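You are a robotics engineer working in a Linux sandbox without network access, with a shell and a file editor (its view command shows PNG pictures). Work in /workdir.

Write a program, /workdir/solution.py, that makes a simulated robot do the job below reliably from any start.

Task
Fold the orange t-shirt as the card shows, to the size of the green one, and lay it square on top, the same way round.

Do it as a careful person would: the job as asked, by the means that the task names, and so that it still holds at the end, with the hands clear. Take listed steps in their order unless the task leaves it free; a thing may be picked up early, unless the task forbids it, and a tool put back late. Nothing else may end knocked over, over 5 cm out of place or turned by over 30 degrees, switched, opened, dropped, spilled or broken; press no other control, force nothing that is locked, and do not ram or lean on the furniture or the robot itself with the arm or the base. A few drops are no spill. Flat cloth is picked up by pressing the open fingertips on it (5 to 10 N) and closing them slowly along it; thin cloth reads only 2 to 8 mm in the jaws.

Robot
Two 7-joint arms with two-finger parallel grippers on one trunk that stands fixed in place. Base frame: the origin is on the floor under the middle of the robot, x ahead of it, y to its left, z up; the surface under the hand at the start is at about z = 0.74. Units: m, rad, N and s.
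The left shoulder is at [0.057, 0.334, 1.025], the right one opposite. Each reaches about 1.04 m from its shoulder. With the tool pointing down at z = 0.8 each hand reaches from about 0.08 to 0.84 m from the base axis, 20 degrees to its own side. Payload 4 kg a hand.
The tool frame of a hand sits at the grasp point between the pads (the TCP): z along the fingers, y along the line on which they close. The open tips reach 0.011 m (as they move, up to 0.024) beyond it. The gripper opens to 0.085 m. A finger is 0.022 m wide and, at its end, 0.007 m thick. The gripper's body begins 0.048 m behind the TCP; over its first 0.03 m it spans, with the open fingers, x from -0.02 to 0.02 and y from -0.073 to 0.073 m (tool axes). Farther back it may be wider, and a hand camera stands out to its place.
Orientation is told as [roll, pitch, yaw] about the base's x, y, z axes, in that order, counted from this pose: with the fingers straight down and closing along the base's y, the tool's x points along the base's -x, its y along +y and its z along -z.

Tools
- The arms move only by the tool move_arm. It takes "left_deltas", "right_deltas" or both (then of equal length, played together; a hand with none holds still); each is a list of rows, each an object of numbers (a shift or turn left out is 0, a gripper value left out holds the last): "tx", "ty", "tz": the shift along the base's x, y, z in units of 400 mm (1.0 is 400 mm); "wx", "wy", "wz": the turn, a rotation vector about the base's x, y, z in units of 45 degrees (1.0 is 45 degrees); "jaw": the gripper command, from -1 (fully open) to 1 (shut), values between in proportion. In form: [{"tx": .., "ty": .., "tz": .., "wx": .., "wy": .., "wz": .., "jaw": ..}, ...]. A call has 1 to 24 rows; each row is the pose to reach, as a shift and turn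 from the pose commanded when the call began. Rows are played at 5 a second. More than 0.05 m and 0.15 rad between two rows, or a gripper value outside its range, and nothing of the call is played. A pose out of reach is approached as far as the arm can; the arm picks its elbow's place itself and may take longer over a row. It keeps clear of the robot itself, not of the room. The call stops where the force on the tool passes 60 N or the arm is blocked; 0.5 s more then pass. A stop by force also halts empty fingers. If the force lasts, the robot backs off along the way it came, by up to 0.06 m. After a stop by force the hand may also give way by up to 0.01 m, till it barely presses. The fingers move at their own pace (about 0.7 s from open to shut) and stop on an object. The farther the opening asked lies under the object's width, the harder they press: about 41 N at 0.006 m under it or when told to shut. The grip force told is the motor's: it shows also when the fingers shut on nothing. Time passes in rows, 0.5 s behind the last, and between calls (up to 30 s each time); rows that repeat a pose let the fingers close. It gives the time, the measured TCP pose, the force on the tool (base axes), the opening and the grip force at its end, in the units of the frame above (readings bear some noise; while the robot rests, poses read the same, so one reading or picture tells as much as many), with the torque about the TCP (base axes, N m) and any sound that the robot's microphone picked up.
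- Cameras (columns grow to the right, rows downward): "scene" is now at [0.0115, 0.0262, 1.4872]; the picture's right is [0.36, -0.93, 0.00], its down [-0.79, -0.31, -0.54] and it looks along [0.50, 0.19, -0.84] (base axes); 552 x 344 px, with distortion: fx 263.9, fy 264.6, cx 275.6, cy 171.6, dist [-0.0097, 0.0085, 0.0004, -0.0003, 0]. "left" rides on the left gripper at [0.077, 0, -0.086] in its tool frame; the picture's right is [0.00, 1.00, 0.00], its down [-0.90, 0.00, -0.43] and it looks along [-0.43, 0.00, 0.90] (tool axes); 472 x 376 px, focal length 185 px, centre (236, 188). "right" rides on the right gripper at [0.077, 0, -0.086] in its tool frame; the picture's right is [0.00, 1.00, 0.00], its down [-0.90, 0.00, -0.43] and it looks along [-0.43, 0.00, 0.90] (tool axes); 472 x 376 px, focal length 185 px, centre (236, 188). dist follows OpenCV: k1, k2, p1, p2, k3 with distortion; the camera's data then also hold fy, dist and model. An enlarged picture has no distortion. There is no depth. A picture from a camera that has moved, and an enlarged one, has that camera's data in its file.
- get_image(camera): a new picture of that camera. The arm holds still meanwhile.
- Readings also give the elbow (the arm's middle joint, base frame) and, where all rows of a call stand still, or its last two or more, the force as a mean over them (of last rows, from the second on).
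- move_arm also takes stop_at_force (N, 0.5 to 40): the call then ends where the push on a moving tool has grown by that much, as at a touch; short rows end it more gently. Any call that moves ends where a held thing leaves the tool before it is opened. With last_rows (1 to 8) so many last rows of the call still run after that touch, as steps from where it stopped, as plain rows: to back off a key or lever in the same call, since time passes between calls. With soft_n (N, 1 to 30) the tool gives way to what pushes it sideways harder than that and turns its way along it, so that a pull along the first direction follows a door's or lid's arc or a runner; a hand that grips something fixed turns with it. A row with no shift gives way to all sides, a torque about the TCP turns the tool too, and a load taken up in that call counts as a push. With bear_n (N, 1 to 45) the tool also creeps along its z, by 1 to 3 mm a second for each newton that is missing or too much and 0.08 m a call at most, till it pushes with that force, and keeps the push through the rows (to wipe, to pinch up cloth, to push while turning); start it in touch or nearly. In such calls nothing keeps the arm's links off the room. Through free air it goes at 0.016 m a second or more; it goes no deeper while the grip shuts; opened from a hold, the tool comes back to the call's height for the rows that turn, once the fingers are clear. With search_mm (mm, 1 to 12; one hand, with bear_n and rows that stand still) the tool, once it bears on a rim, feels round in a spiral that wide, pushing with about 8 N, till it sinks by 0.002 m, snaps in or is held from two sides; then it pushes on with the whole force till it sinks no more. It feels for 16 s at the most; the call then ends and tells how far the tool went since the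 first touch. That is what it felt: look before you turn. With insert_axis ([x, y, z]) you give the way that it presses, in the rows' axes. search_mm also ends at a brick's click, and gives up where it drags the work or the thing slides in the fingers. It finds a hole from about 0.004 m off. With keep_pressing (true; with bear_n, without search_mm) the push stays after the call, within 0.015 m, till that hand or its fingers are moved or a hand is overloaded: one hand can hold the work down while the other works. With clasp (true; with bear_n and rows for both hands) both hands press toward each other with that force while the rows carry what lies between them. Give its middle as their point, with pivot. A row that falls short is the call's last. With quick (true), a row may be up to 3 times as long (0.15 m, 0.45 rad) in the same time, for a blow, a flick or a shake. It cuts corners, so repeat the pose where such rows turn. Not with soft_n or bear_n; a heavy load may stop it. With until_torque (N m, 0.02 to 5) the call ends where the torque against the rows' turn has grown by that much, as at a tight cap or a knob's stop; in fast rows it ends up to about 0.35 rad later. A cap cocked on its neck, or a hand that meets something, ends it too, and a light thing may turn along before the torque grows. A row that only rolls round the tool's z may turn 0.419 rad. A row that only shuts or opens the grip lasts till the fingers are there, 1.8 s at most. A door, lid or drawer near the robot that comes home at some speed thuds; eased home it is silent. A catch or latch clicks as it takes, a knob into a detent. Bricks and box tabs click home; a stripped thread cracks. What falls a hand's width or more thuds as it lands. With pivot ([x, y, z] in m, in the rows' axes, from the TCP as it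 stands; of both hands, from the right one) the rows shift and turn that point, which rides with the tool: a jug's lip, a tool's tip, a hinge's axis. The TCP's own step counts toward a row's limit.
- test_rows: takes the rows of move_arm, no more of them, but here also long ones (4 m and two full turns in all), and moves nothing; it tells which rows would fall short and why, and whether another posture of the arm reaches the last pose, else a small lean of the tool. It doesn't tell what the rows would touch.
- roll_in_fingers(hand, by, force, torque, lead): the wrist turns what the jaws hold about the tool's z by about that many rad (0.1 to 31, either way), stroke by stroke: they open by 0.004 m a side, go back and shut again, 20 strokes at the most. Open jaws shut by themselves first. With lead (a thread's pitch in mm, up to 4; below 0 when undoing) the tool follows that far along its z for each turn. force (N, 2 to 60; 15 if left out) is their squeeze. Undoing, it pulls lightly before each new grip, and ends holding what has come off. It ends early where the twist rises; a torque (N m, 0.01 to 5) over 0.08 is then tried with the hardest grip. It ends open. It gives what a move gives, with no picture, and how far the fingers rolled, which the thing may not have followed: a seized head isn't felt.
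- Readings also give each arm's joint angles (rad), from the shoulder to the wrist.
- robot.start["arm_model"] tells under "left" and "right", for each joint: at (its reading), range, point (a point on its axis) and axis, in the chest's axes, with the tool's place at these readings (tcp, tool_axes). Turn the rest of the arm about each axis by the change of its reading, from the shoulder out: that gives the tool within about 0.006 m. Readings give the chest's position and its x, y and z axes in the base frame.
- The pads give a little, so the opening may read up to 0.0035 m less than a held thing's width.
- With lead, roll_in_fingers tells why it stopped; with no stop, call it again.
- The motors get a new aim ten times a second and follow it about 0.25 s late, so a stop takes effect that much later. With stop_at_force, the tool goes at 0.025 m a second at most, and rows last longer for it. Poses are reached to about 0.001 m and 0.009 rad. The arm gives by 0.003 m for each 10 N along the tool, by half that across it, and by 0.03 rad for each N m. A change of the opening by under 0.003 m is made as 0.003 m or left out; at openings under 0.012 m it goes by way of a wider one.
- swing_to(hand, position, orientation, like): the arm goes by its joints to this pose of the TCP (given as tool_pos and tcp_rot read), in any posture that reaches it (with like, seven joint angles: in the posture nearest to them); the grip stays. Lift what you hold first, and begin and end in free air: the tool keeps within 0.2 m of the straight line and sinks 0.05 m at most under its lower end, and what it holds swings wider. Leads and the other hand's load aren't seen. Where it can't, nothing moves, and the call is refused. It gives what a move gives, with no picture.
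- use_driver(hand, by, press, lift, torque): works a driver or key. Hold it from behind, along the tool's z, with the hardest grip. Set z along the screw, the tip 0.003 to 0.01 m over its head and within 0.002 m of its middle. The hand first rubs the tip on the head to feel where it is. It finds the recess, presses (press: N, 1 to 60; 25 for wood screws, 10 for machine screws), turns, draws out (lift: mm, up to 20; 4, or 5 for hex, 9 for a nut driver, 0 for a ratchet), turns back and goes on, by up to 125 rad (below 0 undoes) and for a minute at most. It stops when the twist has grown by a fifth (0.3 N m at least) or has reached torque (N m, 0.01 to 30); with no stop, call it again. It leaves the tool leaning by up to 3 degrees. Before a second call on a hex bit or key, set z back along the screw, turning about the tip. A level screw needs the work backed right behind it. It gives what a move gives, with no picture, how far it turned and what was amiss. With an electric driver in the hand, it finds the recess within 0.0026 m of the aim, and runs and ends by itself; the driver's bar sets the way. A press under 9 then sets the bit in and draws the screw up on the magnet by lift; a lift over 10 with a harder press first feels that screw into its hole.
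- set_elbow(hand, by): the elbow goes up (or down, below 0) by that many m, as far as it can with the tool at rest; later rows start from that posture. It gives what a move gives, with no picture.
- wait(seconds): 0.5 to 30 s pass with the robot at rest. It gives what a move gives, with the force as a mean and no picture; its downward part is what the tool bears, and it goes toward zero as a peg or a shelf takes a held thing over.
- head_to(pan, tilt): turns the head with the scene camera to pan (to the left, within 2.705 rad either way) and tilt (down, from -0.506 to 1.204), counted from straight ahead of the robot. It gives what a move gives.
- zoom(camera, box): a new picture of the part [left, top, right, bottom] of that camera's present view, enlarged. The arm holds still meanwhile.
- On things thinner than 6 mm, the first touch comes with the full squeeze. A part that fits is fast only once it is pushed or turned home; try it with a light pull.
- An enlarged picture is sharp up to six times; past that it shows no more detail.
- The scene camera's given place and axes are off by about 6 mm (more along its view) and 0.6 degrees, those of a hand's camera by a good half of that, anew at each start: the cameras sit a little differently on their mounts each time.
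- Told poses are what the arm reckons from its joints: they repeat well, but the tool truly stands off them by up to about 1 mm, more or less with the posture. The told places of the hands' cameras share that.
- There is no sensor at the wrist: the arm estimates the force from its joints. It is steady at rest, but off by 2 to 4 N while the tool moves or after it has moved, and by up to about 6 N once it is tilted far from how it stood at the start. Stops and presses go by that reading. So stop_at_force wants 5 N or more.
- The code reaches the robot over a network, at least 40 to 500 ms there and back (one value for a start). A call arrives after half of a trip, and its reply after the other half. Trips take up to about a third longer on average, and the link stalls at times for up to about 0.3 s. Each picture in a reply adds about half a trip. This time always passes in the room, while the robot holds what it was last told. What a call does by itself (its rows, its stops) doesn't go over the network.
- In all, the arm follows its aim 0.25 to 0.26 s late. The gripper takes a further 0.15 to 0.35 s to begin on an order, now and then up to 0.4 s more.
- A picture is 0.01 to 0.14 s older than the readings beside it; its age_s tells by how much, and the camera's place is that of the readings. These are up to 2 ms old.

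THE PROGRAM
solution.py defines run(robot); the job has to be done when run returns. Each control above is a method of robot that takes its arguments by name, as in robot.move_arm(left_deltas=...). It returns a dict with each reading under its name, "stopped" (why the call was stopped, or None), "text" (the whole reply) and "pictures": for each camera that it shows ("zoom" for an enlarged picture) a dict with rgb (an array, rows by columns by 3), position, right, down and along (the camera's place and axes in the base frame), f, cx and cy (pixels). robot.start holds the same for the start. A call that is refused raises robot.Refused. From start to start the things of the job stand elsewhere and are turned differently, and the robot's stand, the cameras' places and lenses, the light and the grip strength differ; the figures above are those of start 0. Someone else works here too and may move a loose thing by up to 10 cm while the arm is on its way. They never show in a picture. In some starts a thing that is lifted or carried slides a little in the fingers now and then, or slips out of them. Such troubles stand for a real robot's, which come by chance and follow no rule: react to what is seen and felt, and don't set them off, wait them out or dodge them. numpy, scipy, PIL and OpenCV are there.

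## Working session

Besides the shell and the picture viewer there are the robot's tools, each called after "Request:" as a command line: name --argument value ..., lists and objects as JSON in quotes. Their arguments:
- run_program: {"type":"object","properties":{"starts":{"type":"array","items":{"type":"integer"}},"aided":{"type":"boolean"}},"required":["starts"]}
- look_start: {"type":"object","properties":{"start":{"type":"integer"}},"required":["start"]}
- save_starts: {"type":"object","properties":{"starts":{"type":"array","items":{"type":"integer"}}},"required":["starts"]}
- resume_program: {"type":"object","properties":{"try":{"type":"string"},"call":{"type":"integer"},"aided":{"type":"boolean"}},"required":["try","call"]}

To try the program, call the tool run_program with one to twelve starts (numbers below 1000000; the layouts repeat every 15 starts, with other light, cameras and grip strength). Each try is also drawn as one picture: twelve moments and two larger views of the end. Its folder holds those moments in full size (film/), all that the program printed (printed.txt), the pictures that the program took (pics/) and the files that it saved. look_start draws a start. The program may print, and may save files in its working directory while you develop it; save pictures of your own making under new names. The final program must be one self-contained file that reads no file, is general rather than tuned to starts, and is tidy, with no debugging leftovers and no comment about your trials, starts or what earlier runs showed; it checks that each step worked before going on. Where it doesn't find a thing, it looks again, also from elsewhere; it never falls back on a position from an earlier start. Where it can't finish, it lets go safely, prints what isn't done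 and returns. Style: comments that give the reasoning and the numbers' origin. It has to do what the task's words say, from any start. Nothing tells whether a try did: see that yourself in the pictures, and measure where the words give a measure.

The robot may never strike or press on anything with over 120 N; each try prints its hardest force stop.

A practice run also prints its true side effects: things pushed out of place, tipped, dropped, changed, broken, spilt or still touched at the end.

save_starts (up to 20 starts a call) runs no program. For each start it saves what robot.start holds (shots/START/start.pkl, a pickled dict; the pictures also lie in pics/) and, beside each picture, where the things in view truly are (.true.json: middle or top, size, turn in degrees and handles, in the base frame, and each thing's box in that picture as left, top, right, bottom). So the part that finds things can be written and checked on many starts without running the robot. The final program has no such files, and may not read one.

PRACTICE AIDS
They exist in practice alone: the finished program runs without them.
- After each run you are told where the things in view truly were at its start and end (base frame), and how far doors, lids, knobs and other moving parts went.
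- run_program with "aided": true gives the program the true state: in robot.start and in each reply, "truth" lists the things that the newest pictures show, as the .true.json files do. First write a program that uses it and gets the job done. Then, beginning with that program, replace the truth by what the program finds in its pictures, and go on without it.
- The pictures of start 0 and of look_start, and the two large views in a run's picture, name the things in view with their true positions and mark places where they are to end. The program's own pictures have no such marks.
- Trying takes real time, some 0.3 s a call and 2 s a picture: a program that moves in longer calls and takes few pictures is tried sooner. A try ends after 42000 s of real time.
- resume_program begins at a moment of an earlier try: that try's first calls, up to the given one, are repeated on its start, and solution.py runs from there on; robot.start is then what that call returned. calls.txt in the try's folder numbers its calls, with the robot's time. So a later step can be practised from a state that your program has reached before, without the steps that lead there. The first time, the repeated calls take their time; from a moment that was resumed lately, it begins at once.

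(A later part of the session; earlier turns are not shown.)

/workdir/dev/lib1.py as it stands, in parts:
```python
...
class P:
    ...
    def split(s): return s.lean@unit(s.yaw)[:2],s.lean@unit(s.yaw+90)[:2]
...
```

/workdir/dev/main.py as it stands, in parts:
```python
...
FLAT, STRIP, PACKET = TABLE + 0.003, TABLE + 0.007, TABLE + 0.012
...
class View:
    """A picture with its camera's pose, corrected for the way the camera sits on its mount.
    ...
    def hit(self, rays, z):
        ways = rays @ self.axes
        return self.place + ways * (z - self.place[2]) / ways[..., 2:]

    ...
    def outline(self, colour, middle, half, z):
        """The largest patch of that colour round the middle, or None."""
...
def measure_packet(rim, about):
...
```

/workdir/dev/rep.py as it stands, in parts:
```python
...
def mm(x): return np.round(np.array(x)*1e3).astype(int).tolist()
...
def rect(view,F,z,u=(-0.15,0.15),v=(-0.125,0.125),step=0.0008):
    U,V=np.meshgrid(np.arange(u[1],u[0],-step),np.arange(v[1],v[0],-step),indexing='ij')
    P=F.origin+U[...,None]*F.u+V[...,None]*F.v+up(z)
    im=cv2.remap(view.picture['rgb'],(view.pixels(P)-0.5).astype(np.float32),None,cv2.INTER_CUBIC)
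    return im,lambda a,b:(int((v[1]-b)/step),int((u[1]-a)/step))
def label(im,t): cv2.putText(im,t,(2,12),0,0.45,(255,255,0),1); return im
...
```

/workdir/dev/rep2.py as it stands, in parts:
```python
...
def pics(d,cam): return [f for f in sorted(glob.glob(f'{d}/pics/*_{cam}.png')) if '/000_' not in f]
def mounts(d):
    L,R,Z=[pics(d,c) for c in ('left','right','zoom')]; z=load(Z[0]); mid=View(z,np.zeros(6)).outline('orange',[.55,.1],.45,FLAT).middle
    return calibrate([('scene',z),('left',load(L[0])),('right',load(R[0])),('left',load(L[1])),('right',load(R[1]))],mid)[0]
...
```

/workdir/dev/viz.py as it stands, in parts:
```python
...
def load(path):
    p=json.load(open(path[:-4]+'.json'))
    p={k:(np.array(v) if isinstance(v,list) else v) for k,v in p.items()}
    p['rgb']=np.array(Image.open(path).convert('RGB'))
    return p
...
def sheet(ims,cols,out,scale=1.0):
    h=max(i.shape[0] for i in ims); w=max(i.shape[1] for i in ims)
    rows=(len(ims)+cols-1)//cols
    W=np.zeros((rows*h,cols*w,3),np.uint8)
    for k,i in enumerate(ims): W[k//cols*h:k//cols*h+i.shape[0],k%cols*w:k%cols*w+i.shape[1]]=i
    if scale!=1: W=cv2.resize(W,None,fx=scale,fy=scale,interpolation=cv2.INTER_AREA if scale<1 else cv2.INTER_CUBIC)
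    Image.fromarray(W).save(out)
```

Request:
run_program --starts '[615334,254107,732206,355441,784697,681738,830245,730349,643965,524046,31512,829108]'

```text
start 615334: the program ran to its end; ended at 170 s after 93 calls; force stops 0; side effects: none; picture: runs/019_start615334/film.png
truly, at the start (base frame, m): orange t-shirt middle [0.53, 0.166, 0.742], its own corners (two of the hem, then the upper outer ends) [[0.712, -0.054, 0.742], [0.379, -0.077, 0.742], [0.27, 0.263, 0.743], [0.774, 0.298, 0.743]], the middle of its top edge [0.516, 0.368, 0.742], 100% lying open; folded green t-shirt middle [0.415, -0.25, 0.78], turned -112.0 degrees; folded blue t-shirt middle [0.414, -0.242, 0.759], turned -115.0 degrees; pile board middle [0.414, -0.246, 0.744], turned -113.0 degrees
truly, at the end (base frame, m): orange t-shirt middle [0.399, -0.241, 0.804], its own corners (two of the hem, then the upper outer ends) [[0.51, -0.243, 0.8], [0.477, -0.307, 0.795], [0.452, -0.203, 0.808], [0.401, -0.298, 0.799]], the middle of its top edge [0.511, -0.277, 0.792], 26% lying open; folded green t-shirt middle [0.415, -0.25, 0.78], turned -112.0 degrees; folded blue t-shirt middle [0.413, -0.242, 0.759], turned -115.0 degrees; pile board middle [0.414, -0.246, 0.744], turned -113.0 degrees; folding card middle [0.778, -0.317, 0.873], turned -82.0 degrees
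folded and on the pile: 0.237 x 0.180 m on a pile of 0.220 x 0.178, edges within 0.011, 0.008 sticks out

start 254107: the program ran to its end; ended at 200 s after 99 calls; force stops 0; side effects: none; picture: runs/019_start254107/film.png
truly, at the start (base frame, m): orange t-shirt middle [0.53, 0.116, 0.742], its own corners (two of the hem, then the upper outer ends) [[0.697, -0.116, 0.742], [0.364, -0.116, 0.742], [0.278, 0.231, 0.743], [0.782, 0.231, 0.743]], the middle of its top edge [0.53, 0.319, 0.742], 100% lying open; folded green t-shirt middle [0.478, -0.302, 0.78], turned -96.0 degrees; folded blue t-shirt middle [0.477, -0.304, 0.759], turned -99.0 degrees; pile board middle [0.476, -0.298, 0.744], turned -97.0 degrees
truly, at the end (base frame, m): orange t-shirt middle [0.469, -0.299, 0.804], its own corners (two of the hem, then the upper outer ends) [[0.579, -0.268, 0.796], [0.562, -0.353, 0.797], [0.516, -0.262, 0.807], [0.491, -0.354, 0.803]], the middle of its top edge [0.582, -0.307, 0.792], 27% lying open; folded green t-shirt middle [0.478, -0.302, 0.78], turned -96.0 degrees; folded blue t-shirt middle [0.477, -0.304, 0.759], turned -99.0 degrees; pile board middle [0.476, -0.298, 0.744], turned -97.0 degrees; folding card middle [0.779, -0.354, 0.873], turned -91.0 degrees
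folded and on the pile: 0.234 x 0.183 m on a pile of 0.221 x 0.179, edges within 0.011, 0.008 sticks out

start 732206: the program ran to its end; ended at 186 s after 99 calls; force stops 0; side effects: none; picture: runs/019_start732206/film.png
truly, at the start (base frame, m): orange t-shirt middle [0.53, 0.166, 0.742], its own corners (two of the hem, then the upper outer ends) [[0.694, -0.068, 0.742], [0.361, -0.064, 0.742], [0.279, 0.284, 0.743], [0.784, 0.278, 0.743]], the middle of its top edge [0.532, 0.369, 0.742], 100% lying open; folded green t-shirt middle [0.44, -0.262, 0.78], turned -96.0 degrees; folded blue t-shirt middle [0.439, -0.264, 0.759], turned -99.0 degrees; pile board middle [0.438, -0.258, 0.744], turned -98.0 degrees
truly, at the end (base frame, m): orange t-shirt middle [0.444, -0.263, 0.805], its own corners (two of the hem, then the upper outer ends) [[0.534, -0.228, 0.814], [0.534, -0.338, 0.795], [0.506, -0.226, 0.811], [0.483, -0.31, 0.8]], the middle of its top edge [0.554, -0.269, 0.789], 27% lying open; folded green t-shirt middle [0.44, -0.262, 0.78], turned -96.0 degrees; folded blue t-shirt middle [0.439, -0.264, 0.759], turned -99.0 degrees; pile board middle [0.438, -0.258, 0.744], turned -98.0 degrees; folding card middle [0.754, -0.308, 0.873], turned -90.0 degrees
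folded and on the pile: 0.226 x 0.189 m on a pile of 0.221 x 0.179, edges within 0.009, 0.010 sticks out

start 355441: the program ran to its end; ended at 214 s after 99 calls; force stops 0; side effects: none; picture: runs/019_start355441/film.png
truly, at the start (base frame, m): orange t-shirt middle [0.53, 0.153, 0.742], its own corners (two of the hem, then the upper outer ends) [[0.381, 0.397, 0.742], [0.713, 0.372, 0.742], [0.772, 0.02, 0.743], [0.269, 0.058, 0.743]], the middle of its top edge [0.514, -0.048, 0.742], 100% lying open; folded green t-shirt middle [0.415, -0.273, 0.78], turned -106.0 degrees; folded blue t-shirt middle [0.413, -0.269, 0.759], turned -109.0 degrees; pile board middle [0.413, -0.269, 0.744], turned -107.0 degrees; folding card middle [0.743, -0.307, 0.873], turned -91.0 degrees
truly, at the end (base frame, m): orange t-shirt middle [0.401, -0.269, 0.804], its own corners (two of the hem, then the upper outer ends) [[0.505, -0.264, 0.809], [0.487, -0.328, 0.8], [0.435, -0.226, 0.8], [0.435, -0.323, 0.814]], the middle of its top edge [0.512, -0.297, 0.795], 26% lying open; folded green t-shirt middle [0.415, -0.273, 0.78], turned -106.0 degrees; folded blue t-shirt middle [0.413, -0.269, 0.759], turned -109.0 degrees; pile board middle [0.413, -0.269, 0.744], turned -107.0 degrees; folding card middle [0.743, -0.307, 0.873], turned -91.0 degrees
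folded and on the pile: 0.233 x 0.179 m on a pile of 0.223 x 0.181, edges within 0.008, 0.009 sticks out

start 784697: the program ran to its end; ended at 197 s after 99 calls; force stops 0; side effects: none; picture: runs/019_start784697/film.png
truly, at the start (base frame, m): orange t-shirt middle [0.58, 0.203, 0.742], its own corners (two of the hem, then the upper outer ends) [[0.408, 0.431, 0.742], [0.74, 0.44, 0.742], [0.836, 0.096, 0.743], [0.331, 0.082, 0.743]], the middle of its top edge [0.586, 0.001, 0.742], 100% lying open; folded green t-shirt middle [0.486, -0.223, 0.78], turned -106.0 degrees; folded blue t-shirt middle [0.484, -0.22, 0.759], turned -109.0 degrees; pile board middle [0.484, -0.22, 0.744], turned -107.0 degrees
truly, at the end (base frame, m): orange t-shirt middle [0.484, -0.219, 0.805], its own corners (two of the hem, then the upper outer ends) [[0.579, -0.202, 0.814], [0.568, -0.285, 0.804], [0.525, -0.177, 0.799], [0.534, -0.269, 0.814]], the middle of its top edge [0.591, -0.258, 0.793], 26% lying open; folded green t-shirt middle [0.486, -0.223, 0.78], turned -106.0 degrees; folded blue t-shirt middle [0.484, -0.22, 0.759], turned -109.0 degrees; pile board middle [0.484, -0.22, 0.744], turned -107.0 degrees; folding card middle [0.86, -0.255, 0.873], turned -94.0 degrees
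folded and on the pile: 0.227 x 0.184 m on a pile of 0.222 x 0.181, edges within 0.008, 0.009 sticks out

start 681738: the program ran to its end; ended at 178 s after 93 calls; force stops 0; side effects: none; picture: runs/019_start681738/film.png
truly, at the start (base frame, m): orange t-shirt middle [0.529, 0.104, 0.742], its own corners (two of the hem, then the upper outer ends) [[0.387, 0.351, 0.742], [0.719, 0.317, 0.742], [0.769, -0.036, 0.743], [0.266, 0.015, 0.743]], the middle of its top edge [0.509, -0.098, 0.742], 100% lying open; folded green t-shirt middle [0.474, -0.307, 0.78], turned -63.0 degrees; folded blue t-shirt middle [0.471, -0.308, 0.759], turned -66.0 degrees; pile board middle [0.47, -0.305, 0.744], turned -64.0 degrees; folding card middle [0.777, -0.351, 0.873], turned -87.0 degrees
truly, at the end (base frame, m): orange t-shirt middle [0.473, -0.305, 0.804], its own corners (two of the hem, then the upper outer ends) [[0.541, -0.228, 0.8], [0.579, -0.294, 0.802], [0.474, -0.241, 0.801], [0.527, -0.328, 0.806]], the middle of its top edge [0.578, -0.254, 0.786], 26% lying open; folded green t-shirt middle [0.474, -0.307, 0.78], turned -63.0 degrees; folded blue t-shirt middle [0.471, -0.308, 0.759], turned -66.0 degrees; pile board middle [0.47, -0.305, 0.744], turned -64.0 degrees; folding card middle [0.777, -0.351, 0.873], turned -87.0 degrees
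folded and on the pile: 0.227 x 0.178 m on a pile of 0.222 x 0.182, edges within 0.011, 0.007 sticks out

start 830245: the program ran to its end; ended at 164 s after 94 calls; force stops 0; side effects: none; picture: runs/019_start830245/film.png
truly, at the start (base frame, m): orange t-shirt middle [0.529, 0.103, 0.742], its own corners (two of the hem, then the upper outer ends) [[0.385, 0.35, 0.742], [0.716, 0.319, 0.742], [0.77, -0.034, 0.743], [0.268, 0.012, 0.743]], the middle of its top edge [0.511, -0.098, 0.742], 100% lying open; folded green t-shirt middle [0.471, -0.37, 0.78], turned -118.0 degrees; folded blue t-shirt middle [0.469, -0.362, 0.759], turned -121.0 degrees; pile board middle [0.47, -0.366, 0.744], turned -119.0 degrees
truly, at the end (base frame, m): orange t-shirt middle [0.479, -0.371, 0.804], its own corners (two of the hem, then the upper outer ends) [[0.582, -0.381, 0.807], [0.544, -0.442, 0.798], [0.54, -0.359, 0.804], [0.5, -0.434, 0.814]], the middle of its top edge [0.578, -0.417, 0.787], 27% lying open; folded green t-shirt middle [0.471, -0.37, 0.78], turned -118.0 degrees; folded blue t-shirt middle [0.469, -0.362, 0.759], turned -121.0 degrees; pile board middle [0.47, -0.366, 0.744], turned -119.0 degrees; folding card middle [0.827, -0.374, 0.873], turned -84.0 degrees
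folded and on the pile: 0.229 x 0.191 m on a pile of 0.223 x 0.181, edges within 0.018, 0.007 sticks out

start 730349: the program ran to its end; ended at 179 s after 99 calls; force stops 0; side effects: none; picture: runs/019_start730349/film.png
truly, at the start (base frame, m): orange t-shirt middle [0.529, 0.104, 0.742], its own corners (two of the hem, then the upper outer ends) [[0.383, 0.348, 0.742], [0.714, 0.321, 0.742], [0.772, -0.031, 0.743], [0.269, 0.01, 0.743]], the middle of its top edge [0.513, -0.098, 0.742], 100% lying open; folded green t-shirt middle [0.41, -0.3, 0.78], turned -72.0 degrees; folded blue t-shirt middle [0.408, -0.294, 0.759], turned -74.0 degrees; pile board middle [0.407, -0.298, 0.744], turned -73.0 degrees
truly, at the end (base frame, m): orange t-shirt middle [0.399, -0.305, 0.804], its own corners (two of the hem, then the upper outer ends) [[0.497, -0.234, 0.795], [0.509, -0.313, 0.807], [0.401, -0.245, 0.8], [0.44, -0.338, 0.805]], the middle of its top edge [0.507, -0.276, 0.799], 25% lying open; folded green t-shirt middle [0.41, -0.3, 0.78], turned -72.0 degrees; folded blue t-shirt middle [0.408, -0.294, 0.759], turned -74.0 degrees; pile board middle [0.407, -0.298, 0.744], turned -73.0 degrees; folding card middle [0.763, -0.371, 0.873], turned -84.0 degrees
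folded and on the pile: 0.227 x 0.175 m on a pile of 0.221 x 0.180, edges within 0.006, 0.008 sticks out

start 643965: the program ran to its end; ended at 201 s after 93 calls; force stops 0; side effects: none; picture: runs/019_start643965/film.png
truly, at the start (base frame, m): orange t-shirt middle [0.53, 0.116, 0.742], its own corners (two of the hem, then the upper outer ends) [[0.715, -0.101, 0.742], [0.383, -0.129, 0.742], [0.268, 0.209, 0.743], [0.771, 0.252, 0.743]], the middle of its top edge [0.512, 0.318, 0.742], 100% lying open; folded green t-shirt middle [0.492, -0.331, 0.78], turned -72.0 degrees; folded blue t-shirt middle [0.49, -0.325, 0.759], turned -75.0 degrees; pile board middle [0.489, -0.329, 0.744], turned -74.0 degrees
truly, at the end (base frame, m): orange t-shirt middle [0.484, -0.329, 0.805], its own corners (two of the hem, then the upper outer ends) [[0.568, -0.263, 0.797], [0.579, -0.334, 0.797], [0.504, -0.273, 0.805], [0.527, -0.366, 0.813]], the middle of its top edge [0.593, -0.284, 0.792], 26% lying open; folded green t-shirt middle [0.492, -0.331, 0.78], turned -72.0 degrees; folded blue t-shirt middle [0.49, -0.325, 0.759], turned -75.0 degrees; pile board middle [0.489, -0.329, 0.744], turned -74.0 degrees; folding card middle [0.787, -0.369, 0.873], turned -86.0 degrees
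folded and on the pile: 0.229 x 0.179 m on a pile of 0.221 x 0.180, edges within 0.013, 0.006 sticks out

start 524046: the program ran to its end; ended at 177 s after 93 calls; force stops 0; side effects: none; picture: runs/019_start524046/film.png
truly, at the start (base frame, m): orange t-shirt middle [0.529, 0.216, 0.742], its own corners (two of the hem, then the upper outer ends) [[0.717, 0.001, 0.742], [0.386, -0.03, 0.742], [0.267, 0.306, 0.743], [0.77, 0.354, 0.743]], the middle of its top edge [0.51, 0.418, 0.742], 100% lying open; folded green t-shirt middle [0.382, -0.214, 0.78], turned -93.0 degrees; folded blue t-shirt middle [0.38, -0.214, 0.759], turned -95.0 degrees; pile board middle [0.379, -0.211, 0.744], turned -94.0 degrees
truly, at the end (base frame, m): orange t-shirt middle [0.375, -0.213, 0.804], its own corners (two of the hem, then the upper outer ends) [[0.478, -0.179, 0.805], [0.465, -0.254, 0.796], [0.41, -0.165, 0.805], [0.394, -0.266, 0.8]], the middle of its top edge [0.494, -0.221, 0.791], 27% lying open; folded green t-shirt middle [0.382, -0.214, 0.78], turned -93.0 degrees; folded blue t-shirt middle [0.38, -0.214, 0.759], turned -95.0 degrees; pile board middle [0.379, -0.211, 0.744], turned -94.0 degrees
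folded and on the pile: 0.231 x 0.186 m on a pile of 0.220 x 0.179, edges within 0.013, 0.003 sticks out

start 31512: the program ran to its end; ended at 206 s after 93 calls; force stops 0; side effects: none; picture: runs/019_start31512/film.png
truly, at the start (base frame, m): orange t-shirt middle [0.53, 0.116, 0.742], its own corners (two of the hem, then the upper outer ends) [[0.711, -0.104, 0.742], [0.379, -0.126, 0.742], [0.27, 0.214, 0.743], [0.774, 0.247, 0.743]], the middle of its top edge [0.516, 0.318, 0.742], 100% lying open; folded green t-shirt middle [0.455, -0.347, 0.78], turned -82.0 degrees; folded blue t-shirt middle [0.455, -0.338, 0.759], turned -84.0 degrees; pile board middle [0.452, -0.344, 0.744], turned -83.0 degrees
truly, at the end (base frame, m): orange t-shirt middle [0.438, -0.342, 0.804], its own corners (two of the hem, then the upper outer ends) [[0.535, -0.286, 0.797], [0.537, -0.366, 0.796], [0.466, -0.296, 0.804], [0.474, -0.379, 0.803]], the middle of its top edge [0.552, -0.312, 0.792], 28% lying open; folded green t-shirt middle [0.455, -0.347, 0.78], turned -82.0 degrees; folded blue t-shirt middle [0.455, -0.338, 0.759], turned -84.0 degrees; pile board middle [0.452, -0.344, 0.744], turned -83.0 degrees; folding card middle [0.777, -0.362, 0.873], turned -89.0 degrees
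folded and on the pile: 0.235 x 0.194 m on a pile of 0.222 x 0.182, edges within 0.019, 0.005 sticks out

start 829108: the program ran to its end; ended at 238 s after 106 calls; force stops 0; side effects: none; picture: runs/019_start829108/film.png
truly, at the start (base frame, m): orange t-shirt middle [0.53, 0.116, 0.742], its own corners (two of the hem, then the upper outer ends) [[0.697, -0.116, 0.742], [0.364, -0.116, 0.742], [0.278, 0.231, 0.743], [0.782, 0.231, 0.743]], the middle of its top edge [0.53, 0.319, 0.742], 100% lying open; folded green t-shirt middle [0.496, -0.359, 0.78], turned -103.0 degrees; folded blue t-shirt middle [0.495, -0.358, 0.759], turned -105.0 degrees; pile board middle [0.494, -0.355, 0.744], turned -104.0 degrees
truly, at the end (base frame, m): orange t-shirt middle [0.486, -0.353, 0.804], its own corners (two of the hem, then the upper outer ends) [[0.591, -0.322, 0.799], [0.568, -0.417, 0.796], [0.553, -0.328, 0.812], [0.518, -0.41, 0.801]], the middle of its top edge [0.602, -0.378, 0.792], 28% lying open; folded green t-shirt middle [0.496, -0.359, 0.78], turned -103.0 degrees; folded blue t-shirt middle [0.495, -0.358, 0.759], turned -105.0 degrees; pile board middle [0.494, -0.355, 0.744], turned -104.0 degrees; folding card middle [0.809, -0.366, 0.873], turned -98.0 degrees
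folded and on the pile: 0.236 x 0.188 m on a pile of 0.221 x 0.180, edges within 0.012, 0.011 sticks out
```

```bash
cd /workdir/dev; cmp main.py ../solution.py && echo same; cat > truth_019.txt <<'E'
615334 .415 -.250 -112 .511 -.277 .399 -.241
254107 .478 -.302 -96 .582 -.307 .469 -.299
732206 .440 -.262 -96 .554 -.269 .444 -.263
355441 .415 -.273 -106 .512 -.297 .401 -.269
784697 .486 -.223 -106 .591 -.258 .484 -.219
681738 .474 -.307 -63 .578 -.254 .473 -.305
830245 .471 -.370 -118 .578 -.417 .479 -.371
730349 .410 -.300 -72 .507 -.276 .399 -.305
643965 .492 -.331 -72 .593 -.284 .484 -.329
524046 .382 -.214 -93 .494 -.221 .375 -.213
31512 .455 -.347 -82 .552 -.312 .438 -.342
829108 .496 -.359 -103 .602 -.378 .486 -.353
E
python rep2.py 019
```

```text
same
615334 neck [99, 11] mid [-18, 2] | u [-123, 115] v [-91, 100] box [238, 192] LW [234, 177] out 8 ang 0.6 fill 0.86
254107 neck [104, 6] mid [-9, 2] | u [-115, 115] v [-95, 102] box [230, 197] LW [231, 181] out 8 ang -0.3 fill 0.87
732206 neck [114, 5] mid [4, -1] | u [-108, 123] v [-102, 105] box [231, 208] LW [225, 187] out 11 ang -0.0 fill 0.85
355441 neck [100, 4] mid [-15, 0] | u [-121, 112] v [-96, 96] box [232, 192] LW [229, 176] out 8 ang -0.5 fill 0.86
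784697 neck [111, -5] mid [-3, 3] | u [-110, 116] v [-92, 103] box [226, 195] LW [223, 180] out 9 ang 1.6 fill 0.88
681738 neck [117, 0] mid [0, 2] | u [-106, 121] v [-88, 97] box [227, 185] LW [222, 175] out 7 ang 1.8 fill 0.88
830245 neck [117, 9] mid [8, 3] | u [-102, 125] v [-98, 103] box [227, 200] LW [224, 186] out 7 ang -0.7 fill 0.88
730349 neck [100, -7] mid [-12, -1] | u [-116, 109] v [-95, 92] box [225, 187] LW [224, 173] out 8 ang -0.1 fill 0.90
643965 neck [111, 13] mid [-7, 4] | u [-111, 120] v [-87, 102] box [230, 189] LW [227, 178] out 6 ang 2.2 fill 0.88
524046 neck [112, -1] mid [-7, 1] | u [-113, 119] v [-95, 96] box [232, 191] LW [229, 184] out 4 ang -0.9 fill 0.91
31512 neck [101, 21] mid [-16, 7] | u [-119, 114] v [-97, 106] box [233, 202] LW [232, 192] out 5 ang -3.0 fill 0.88
829108 neck [108, 5] mid [-11, 4] | u [-119, 117] v [-99, 107] box [237, 206] LW [236, 187] out 10 ang -0.6 fill 0.85
```

View /tmp/a.png

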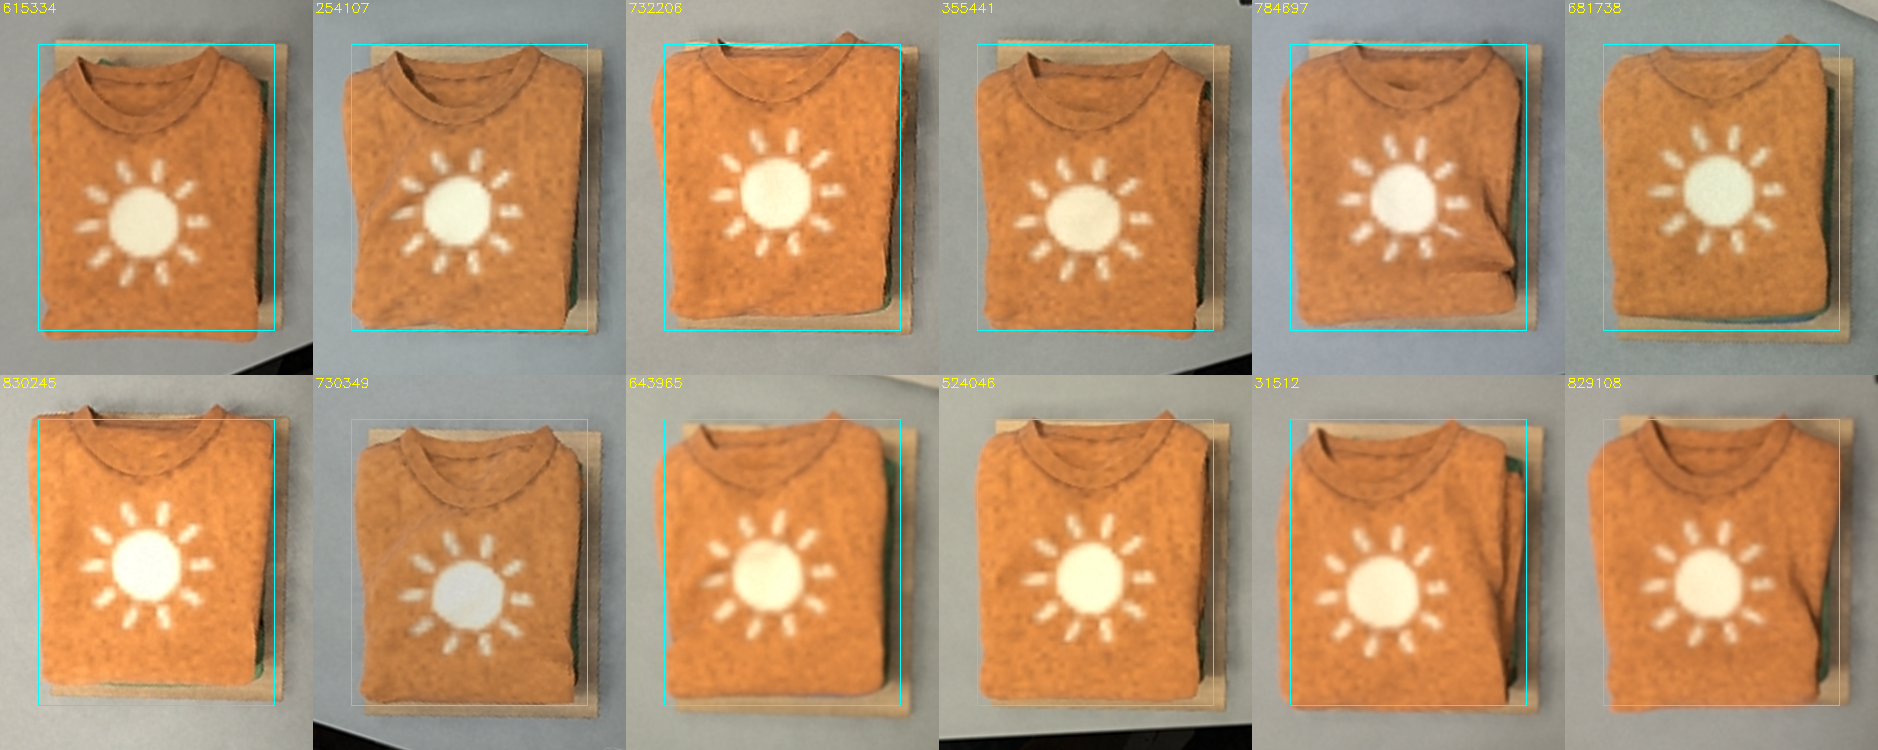

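```bash
cd /workdir/dev; cat > stg2.py <<'E'
from rep2 import *
pre=sys.argv[1]; ims=[]
for n in sys.argv[2].split(','):
    d=f'/workdir/runs/{pre}_start{n}'; M=mounts(d); Z=[]
    for f in pics(d,'zoom'):
        v=View(load(f),M['scene'])
        if v.picture['f']<700*264/264 or True:
            rim=v.outline('orange',[.55,.1],.35,STRIP)
            if rim is not None and rim.whole and abs(v.hit(np.array([0,0,1.]),STRIP)[1]-rim.middle[1])<.12: Z.append((f,v,rim))
    P=[(f,v,measure_packet(r,180)) for f,v,r in Z if np.ptp(r.points[:,1])<.23]
    strip=[p for p in P if p[2].length>.4][-1]; pk=[p for p in P if p[2].length<.26][-1]
    a=rect(strip[1],strip[2].frame,.75,u=(-.02,.47),v=(-.125,.125),step=.001)[0][::-1,::-1]
    b=rect(pk[1],pk[2].frame,.755,u=(-.01,.235),v=(-.125,.125),step=.001)[0][:,::-1]
    c=cv2.resize(load(pics(d,'right')[-2])['rgb'][:260,190:450],(250,245)); c=cv2.resize(np.rot90(c).copy(),(250,245))
    w=min(a.shape[1],b.shape[1],250); col=np.vstack([b[:245,:w],c[:,:w]])
    ims.append(label(np.hstack([a[:490,:w],col[:490]]).copy(),n)); print(n,pk[0][-12:],pk[2].frame.deg,mm([pk[2].length,pk[2].width]))
sheet(ims,3,'/tmp/a.png')
E
python stg2.py 019 31512,784697,829108,681738,524046,732206; sed -n 70,93p ../runs/019_start31512/calls.txt | tr '\n' '|'
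```

```text
31512 096_zoom.png 180.06314268725475 [225, 184]
784697 095_zoom.png 180.76515017792377 [225, 173]
829108 096_zoom.png 181.38287635049468 [226, 177]
681738 093_zoom.png 180.65215139718475 [225, 172]
524046 094_zoom.png 180.70100774749915 [225, 178]
732206 094_zoom.png 179.70503544049868 [227, 178]
70 155.9 s move_arm|71 158.7 s move_arm|72 160.2 s move_arm|73 163.2 s move_arm|74 163.6 s zoom|75 165.0 s move_arm|76 165.5 s zoom|77 166.2 s zoom|78 169.6 s move_arm|79 170.0 s get_image|80 170.7 s get_image|81 172.4 s move_arm|82 175.9 s move_arm|83 180.5 s move_arm|84 186.0 s move_arm|85 186.5 s zoom|86 192.1 s move_arm|87 192.6 s get_image|88 193.3 s get_image|89 197.6 s move_arm|90 198.9 s move_arm|91 203.2 s move_arm|92 205.2 s move_arm|93 205.6 s get_image|
```

View /tmp/a.png

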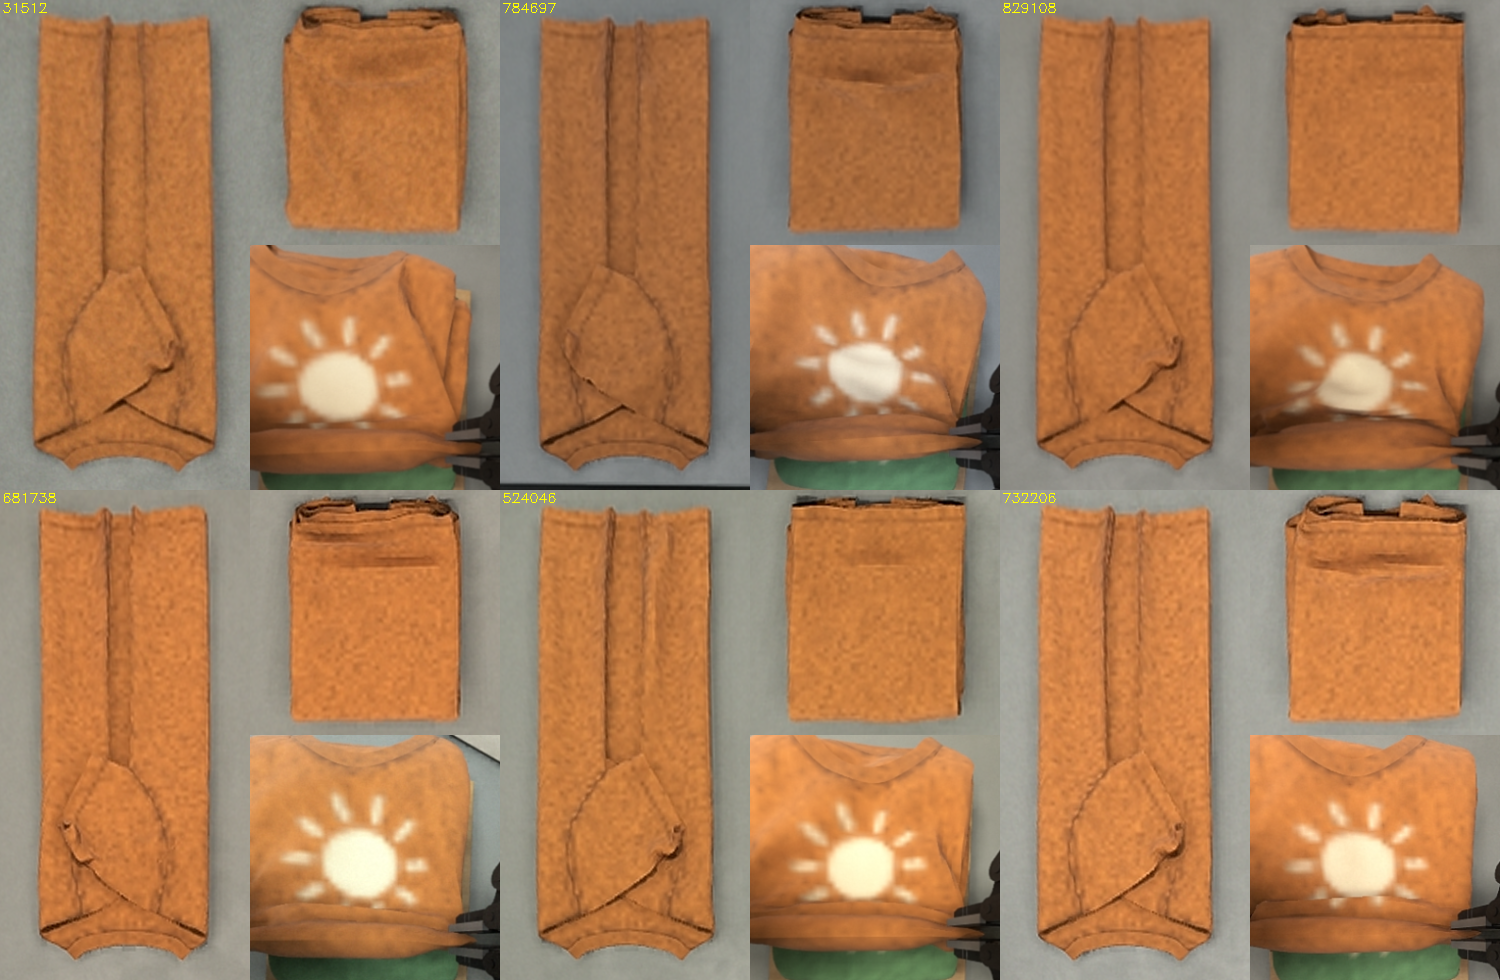

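```bash
cd /workdir; cmp solution.py dev/main_019.py && echo same; wc -l solution.py; python -m py_compile solution.py && echo compiles; grep -nE "open\(|pickle|imwrite|imread|truth|np\.save|np\.load|json" solution.py; ls; sed -n 1,140p solution.py
```

```text
same
1045 solution.py
compiles
__pycache__
dev
pics
runs
shots
solution.py
start0
"""Fold the orange t-shirt as the card shows and lay it square on the green one.

The card's steps: 1 face down (as the shirt lies), 2 sides and sleeves in, 3 hem up to the
collar, 4 turn over, on the pile. Every fold is made with both hands, so that its line comes out
straight. Between folds the shirt is slid over the table to where both hands reach the next edge.
Each step starts from a new picture and is checked by the grip and by the next picture.

Lengths are in m and angles in degrees, in the base frame, unless a name says otherwise.
"""
import re
from dataclasses import dataclass, replace

import cv2
import numpy as np
from scipy.optimize import least_squares
from scipy.spatial import cKDTree
from scipy.spatial.transform import Rotation

# ---- The robot, from its description.
HANDS = {"left": 1, "right": -1}    # each hand's side, as the sign of y
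TABLE = 0.74
FULL_OPENING = 0.085
TIP = 0.024                         # closed fingertips beyond the TCP
WRIST = 0.3335                      # wrist centre behind the fingertips (arm model)
SHOULDER = np.array([0.06, 0.333, 1.025])
NEAREST, FARTHEST = 0.247, 0.72     # shoulder to wrist, at the two ends of the elbow's range
FINGERS_DOWN = Rotation.from_matrix(np.diag([-1.0, 1.0, -1.0]))
ELBOW_UP = [-0.2, 0.6, -0.7, 1.6, 0.4, 1.2]     # joints 1 to 6, all far from their ends
HEAD_TILT = 1.05                    # rad; puts the middle of the table mid-picture

# ---- What the task calls neat.
EDGE_LIMIT = 0.025
STICK_OUT_LIMIT = 0.015
ROUNDS = 7              # looks per step: it takes up to four, which leaves three for mishaps

# ---- Pinching. The jaws close across an edge, the outer finger just off it, to scoop up every ply.
PINCH_FORCE = 7         # N; the middle of the 5 to 10 that flat cloth wants
DRAG_FORCE = 5          # N; the least push that stands out from the error of the force reading
OPENING = 0.03          # a bite that fills the pads and leaves only a short stub to lay flat
WIDE_OPENING = 0.04     # a sleeve's pointed tip and the thick fold need a deeper bite
OFF_EDGE = 0.003        # about the error of a seen edge
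HALF_BITE = 0.003       # half the thickness of bunched cloth in the jaws
HELD = 0.001            # cloth reads 2 mm or more in the jaws, nothing reads 0
APART = 20              # sideways lean that keeps two hands' cameras off each other

# ---- Folding. Cloth doesn't crease but rounds over, and the bend uses up length: the line that an
# edge is mirrored in lies outside the finished edge by about half of what is stacked there.
SIDE_BEND = 0.009
HEM_BEND = 0.015
TAPER = 0.026           # the short flap at the hem springs back, and has to hide under the collar half
HEM_GRIP = 0.72         # share of the half width: a finger's width in from the rolled sides

# ---- Turning over.
FOLD_GRIP = 0.83        # share of the half width: at the corners, so that neither droops
FOLD_LEAN = 10          # sets the inner finger 7 mm up, on the pressed layers, the outer on the table
CLEARANCE = 0.033       # of the hanging collar over the pile; the bite adds as much again
LAY_BEYOND = 0.045      # how far the hands have come back by the time the sinking collar touches
LAY_HEIGHT = 0.042      # of the fingertips over the pile: 15 mm clear of the layers, which else pucker
LAY_INSIDE = 0.05       # what falls back when the fingers open: the bite and those 15 mm
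LAY_LEAN = -25          # back toward the robot, which lengthens the reach at the pile's far edge
SKEW = 1.5              # 5 mm at the collar, about what the hand cameras can tell
LAYS = 3


class Trouble(Exception):
    """A step went wrong; it may be tried again."""


# ------------------------------------------------------------------ geometry

def up(z):
    return np.array([0.0, 0.0, z])


def unit(deg):
    return np.array([np.cos(np.radians(deg)), np.sin(np.radians(deg)), 0.0])


def heading(vector):
    return np.degrees(np.arctan2(vector[1], vector[0]))


def wrap(deg, period=360):
    return (deg + period / 2) % period - period / 2


def eased(rows):
    """Progress from 0 (left out) to 1 that starts and ends at half pace, so cloth doesn't swing."""
    t = np.arange(1, rows + 1) / rows
    return (t + t * t * (3 - 2 * t)) / 2


class Frame:
    """Level axes on a garment: u runs toward the collar, v to the left of that."""

    def __init__(self, origin, deg):
        self.origin = np.array([origin[0], origin[1], 0.0])
        self.deg = deg
        self.u, self.v = unit(deg), unit(deg + 90)

    def at(self, u, v, z=0.0):
        return self.origin + u * self.u + v * self.v + up(z)

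    def uv(self, points):
        return (points - self.origin) @ self.u, (points - self.origin) @ self.v


# -------------------------------------------------------------------- seeing

# Weights on R, G, B and the least score, as a share of R + G + B. Orange cloth scores about 0.29
# and the wooden board 0.15; green cloth scores 0.10, and grey, blue, wood and orange 0 or less.
COLOURS = {"orange": (np.array([1.0, 0.0, -1.0]), 0.2), "green": (np.array([-0.5, 1.0, -0.5]), 0.06)}

# How far each camera may sit off its told place, per axis: turn (rad), then shift. These are the
# stated 0.6 degrees and 6 mm for the scene camera and a good half of that for the others.
MOUNT_ERROR = {"scene": [0.006] * 3 + [0.0035, 0.0035, 0.006],
               "left": [0.0035] * 3 + [0.002, 0.002, 0.0035],
               "right": [0.0035] * 3 + [0.002, 0.002, 0.0035]}

# Heights at which outlines are taken: half the thickness of what lies there.
FLAT, STRIP, PACKET = TABLE + 0.003, TABLE + 0.007, TABLE + 0.012
ON_PILE = 0.014     # over the pile's top


class Outline:
    """The rim of a patch of cloth, as points about 1 mm apart."""

    def __init__(self, points, clear, whole):
        self.points = points
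        self.clear = clear      # points that don't border on a finger or on the picture's edge
        self.whole = whole      # none of it is cut off by the picture's edge
        along = np.roll(points, -6, 0) - np.roll(points, 6, 0)
        self.along = along / (np.linalg.norm(along, axis=1, keepdims=True) + 1e-9)
        moments = cv2.moments(points[:, :2].astype(np.float32))
        self.middle = np.array([moments["m10"], moments["m01"], 0.0]) / moments["m00"] + up(points[0, 2])

    def share_on(self, other, within):
        """The share of this outline's clear points that lie on the other outline."""
        gaps = cKDTree(other.points[:, :2]).query(self.points[self.clear, :2])[0]
        return np.mean(gaps < within) if len(gaps) else 0.0
```

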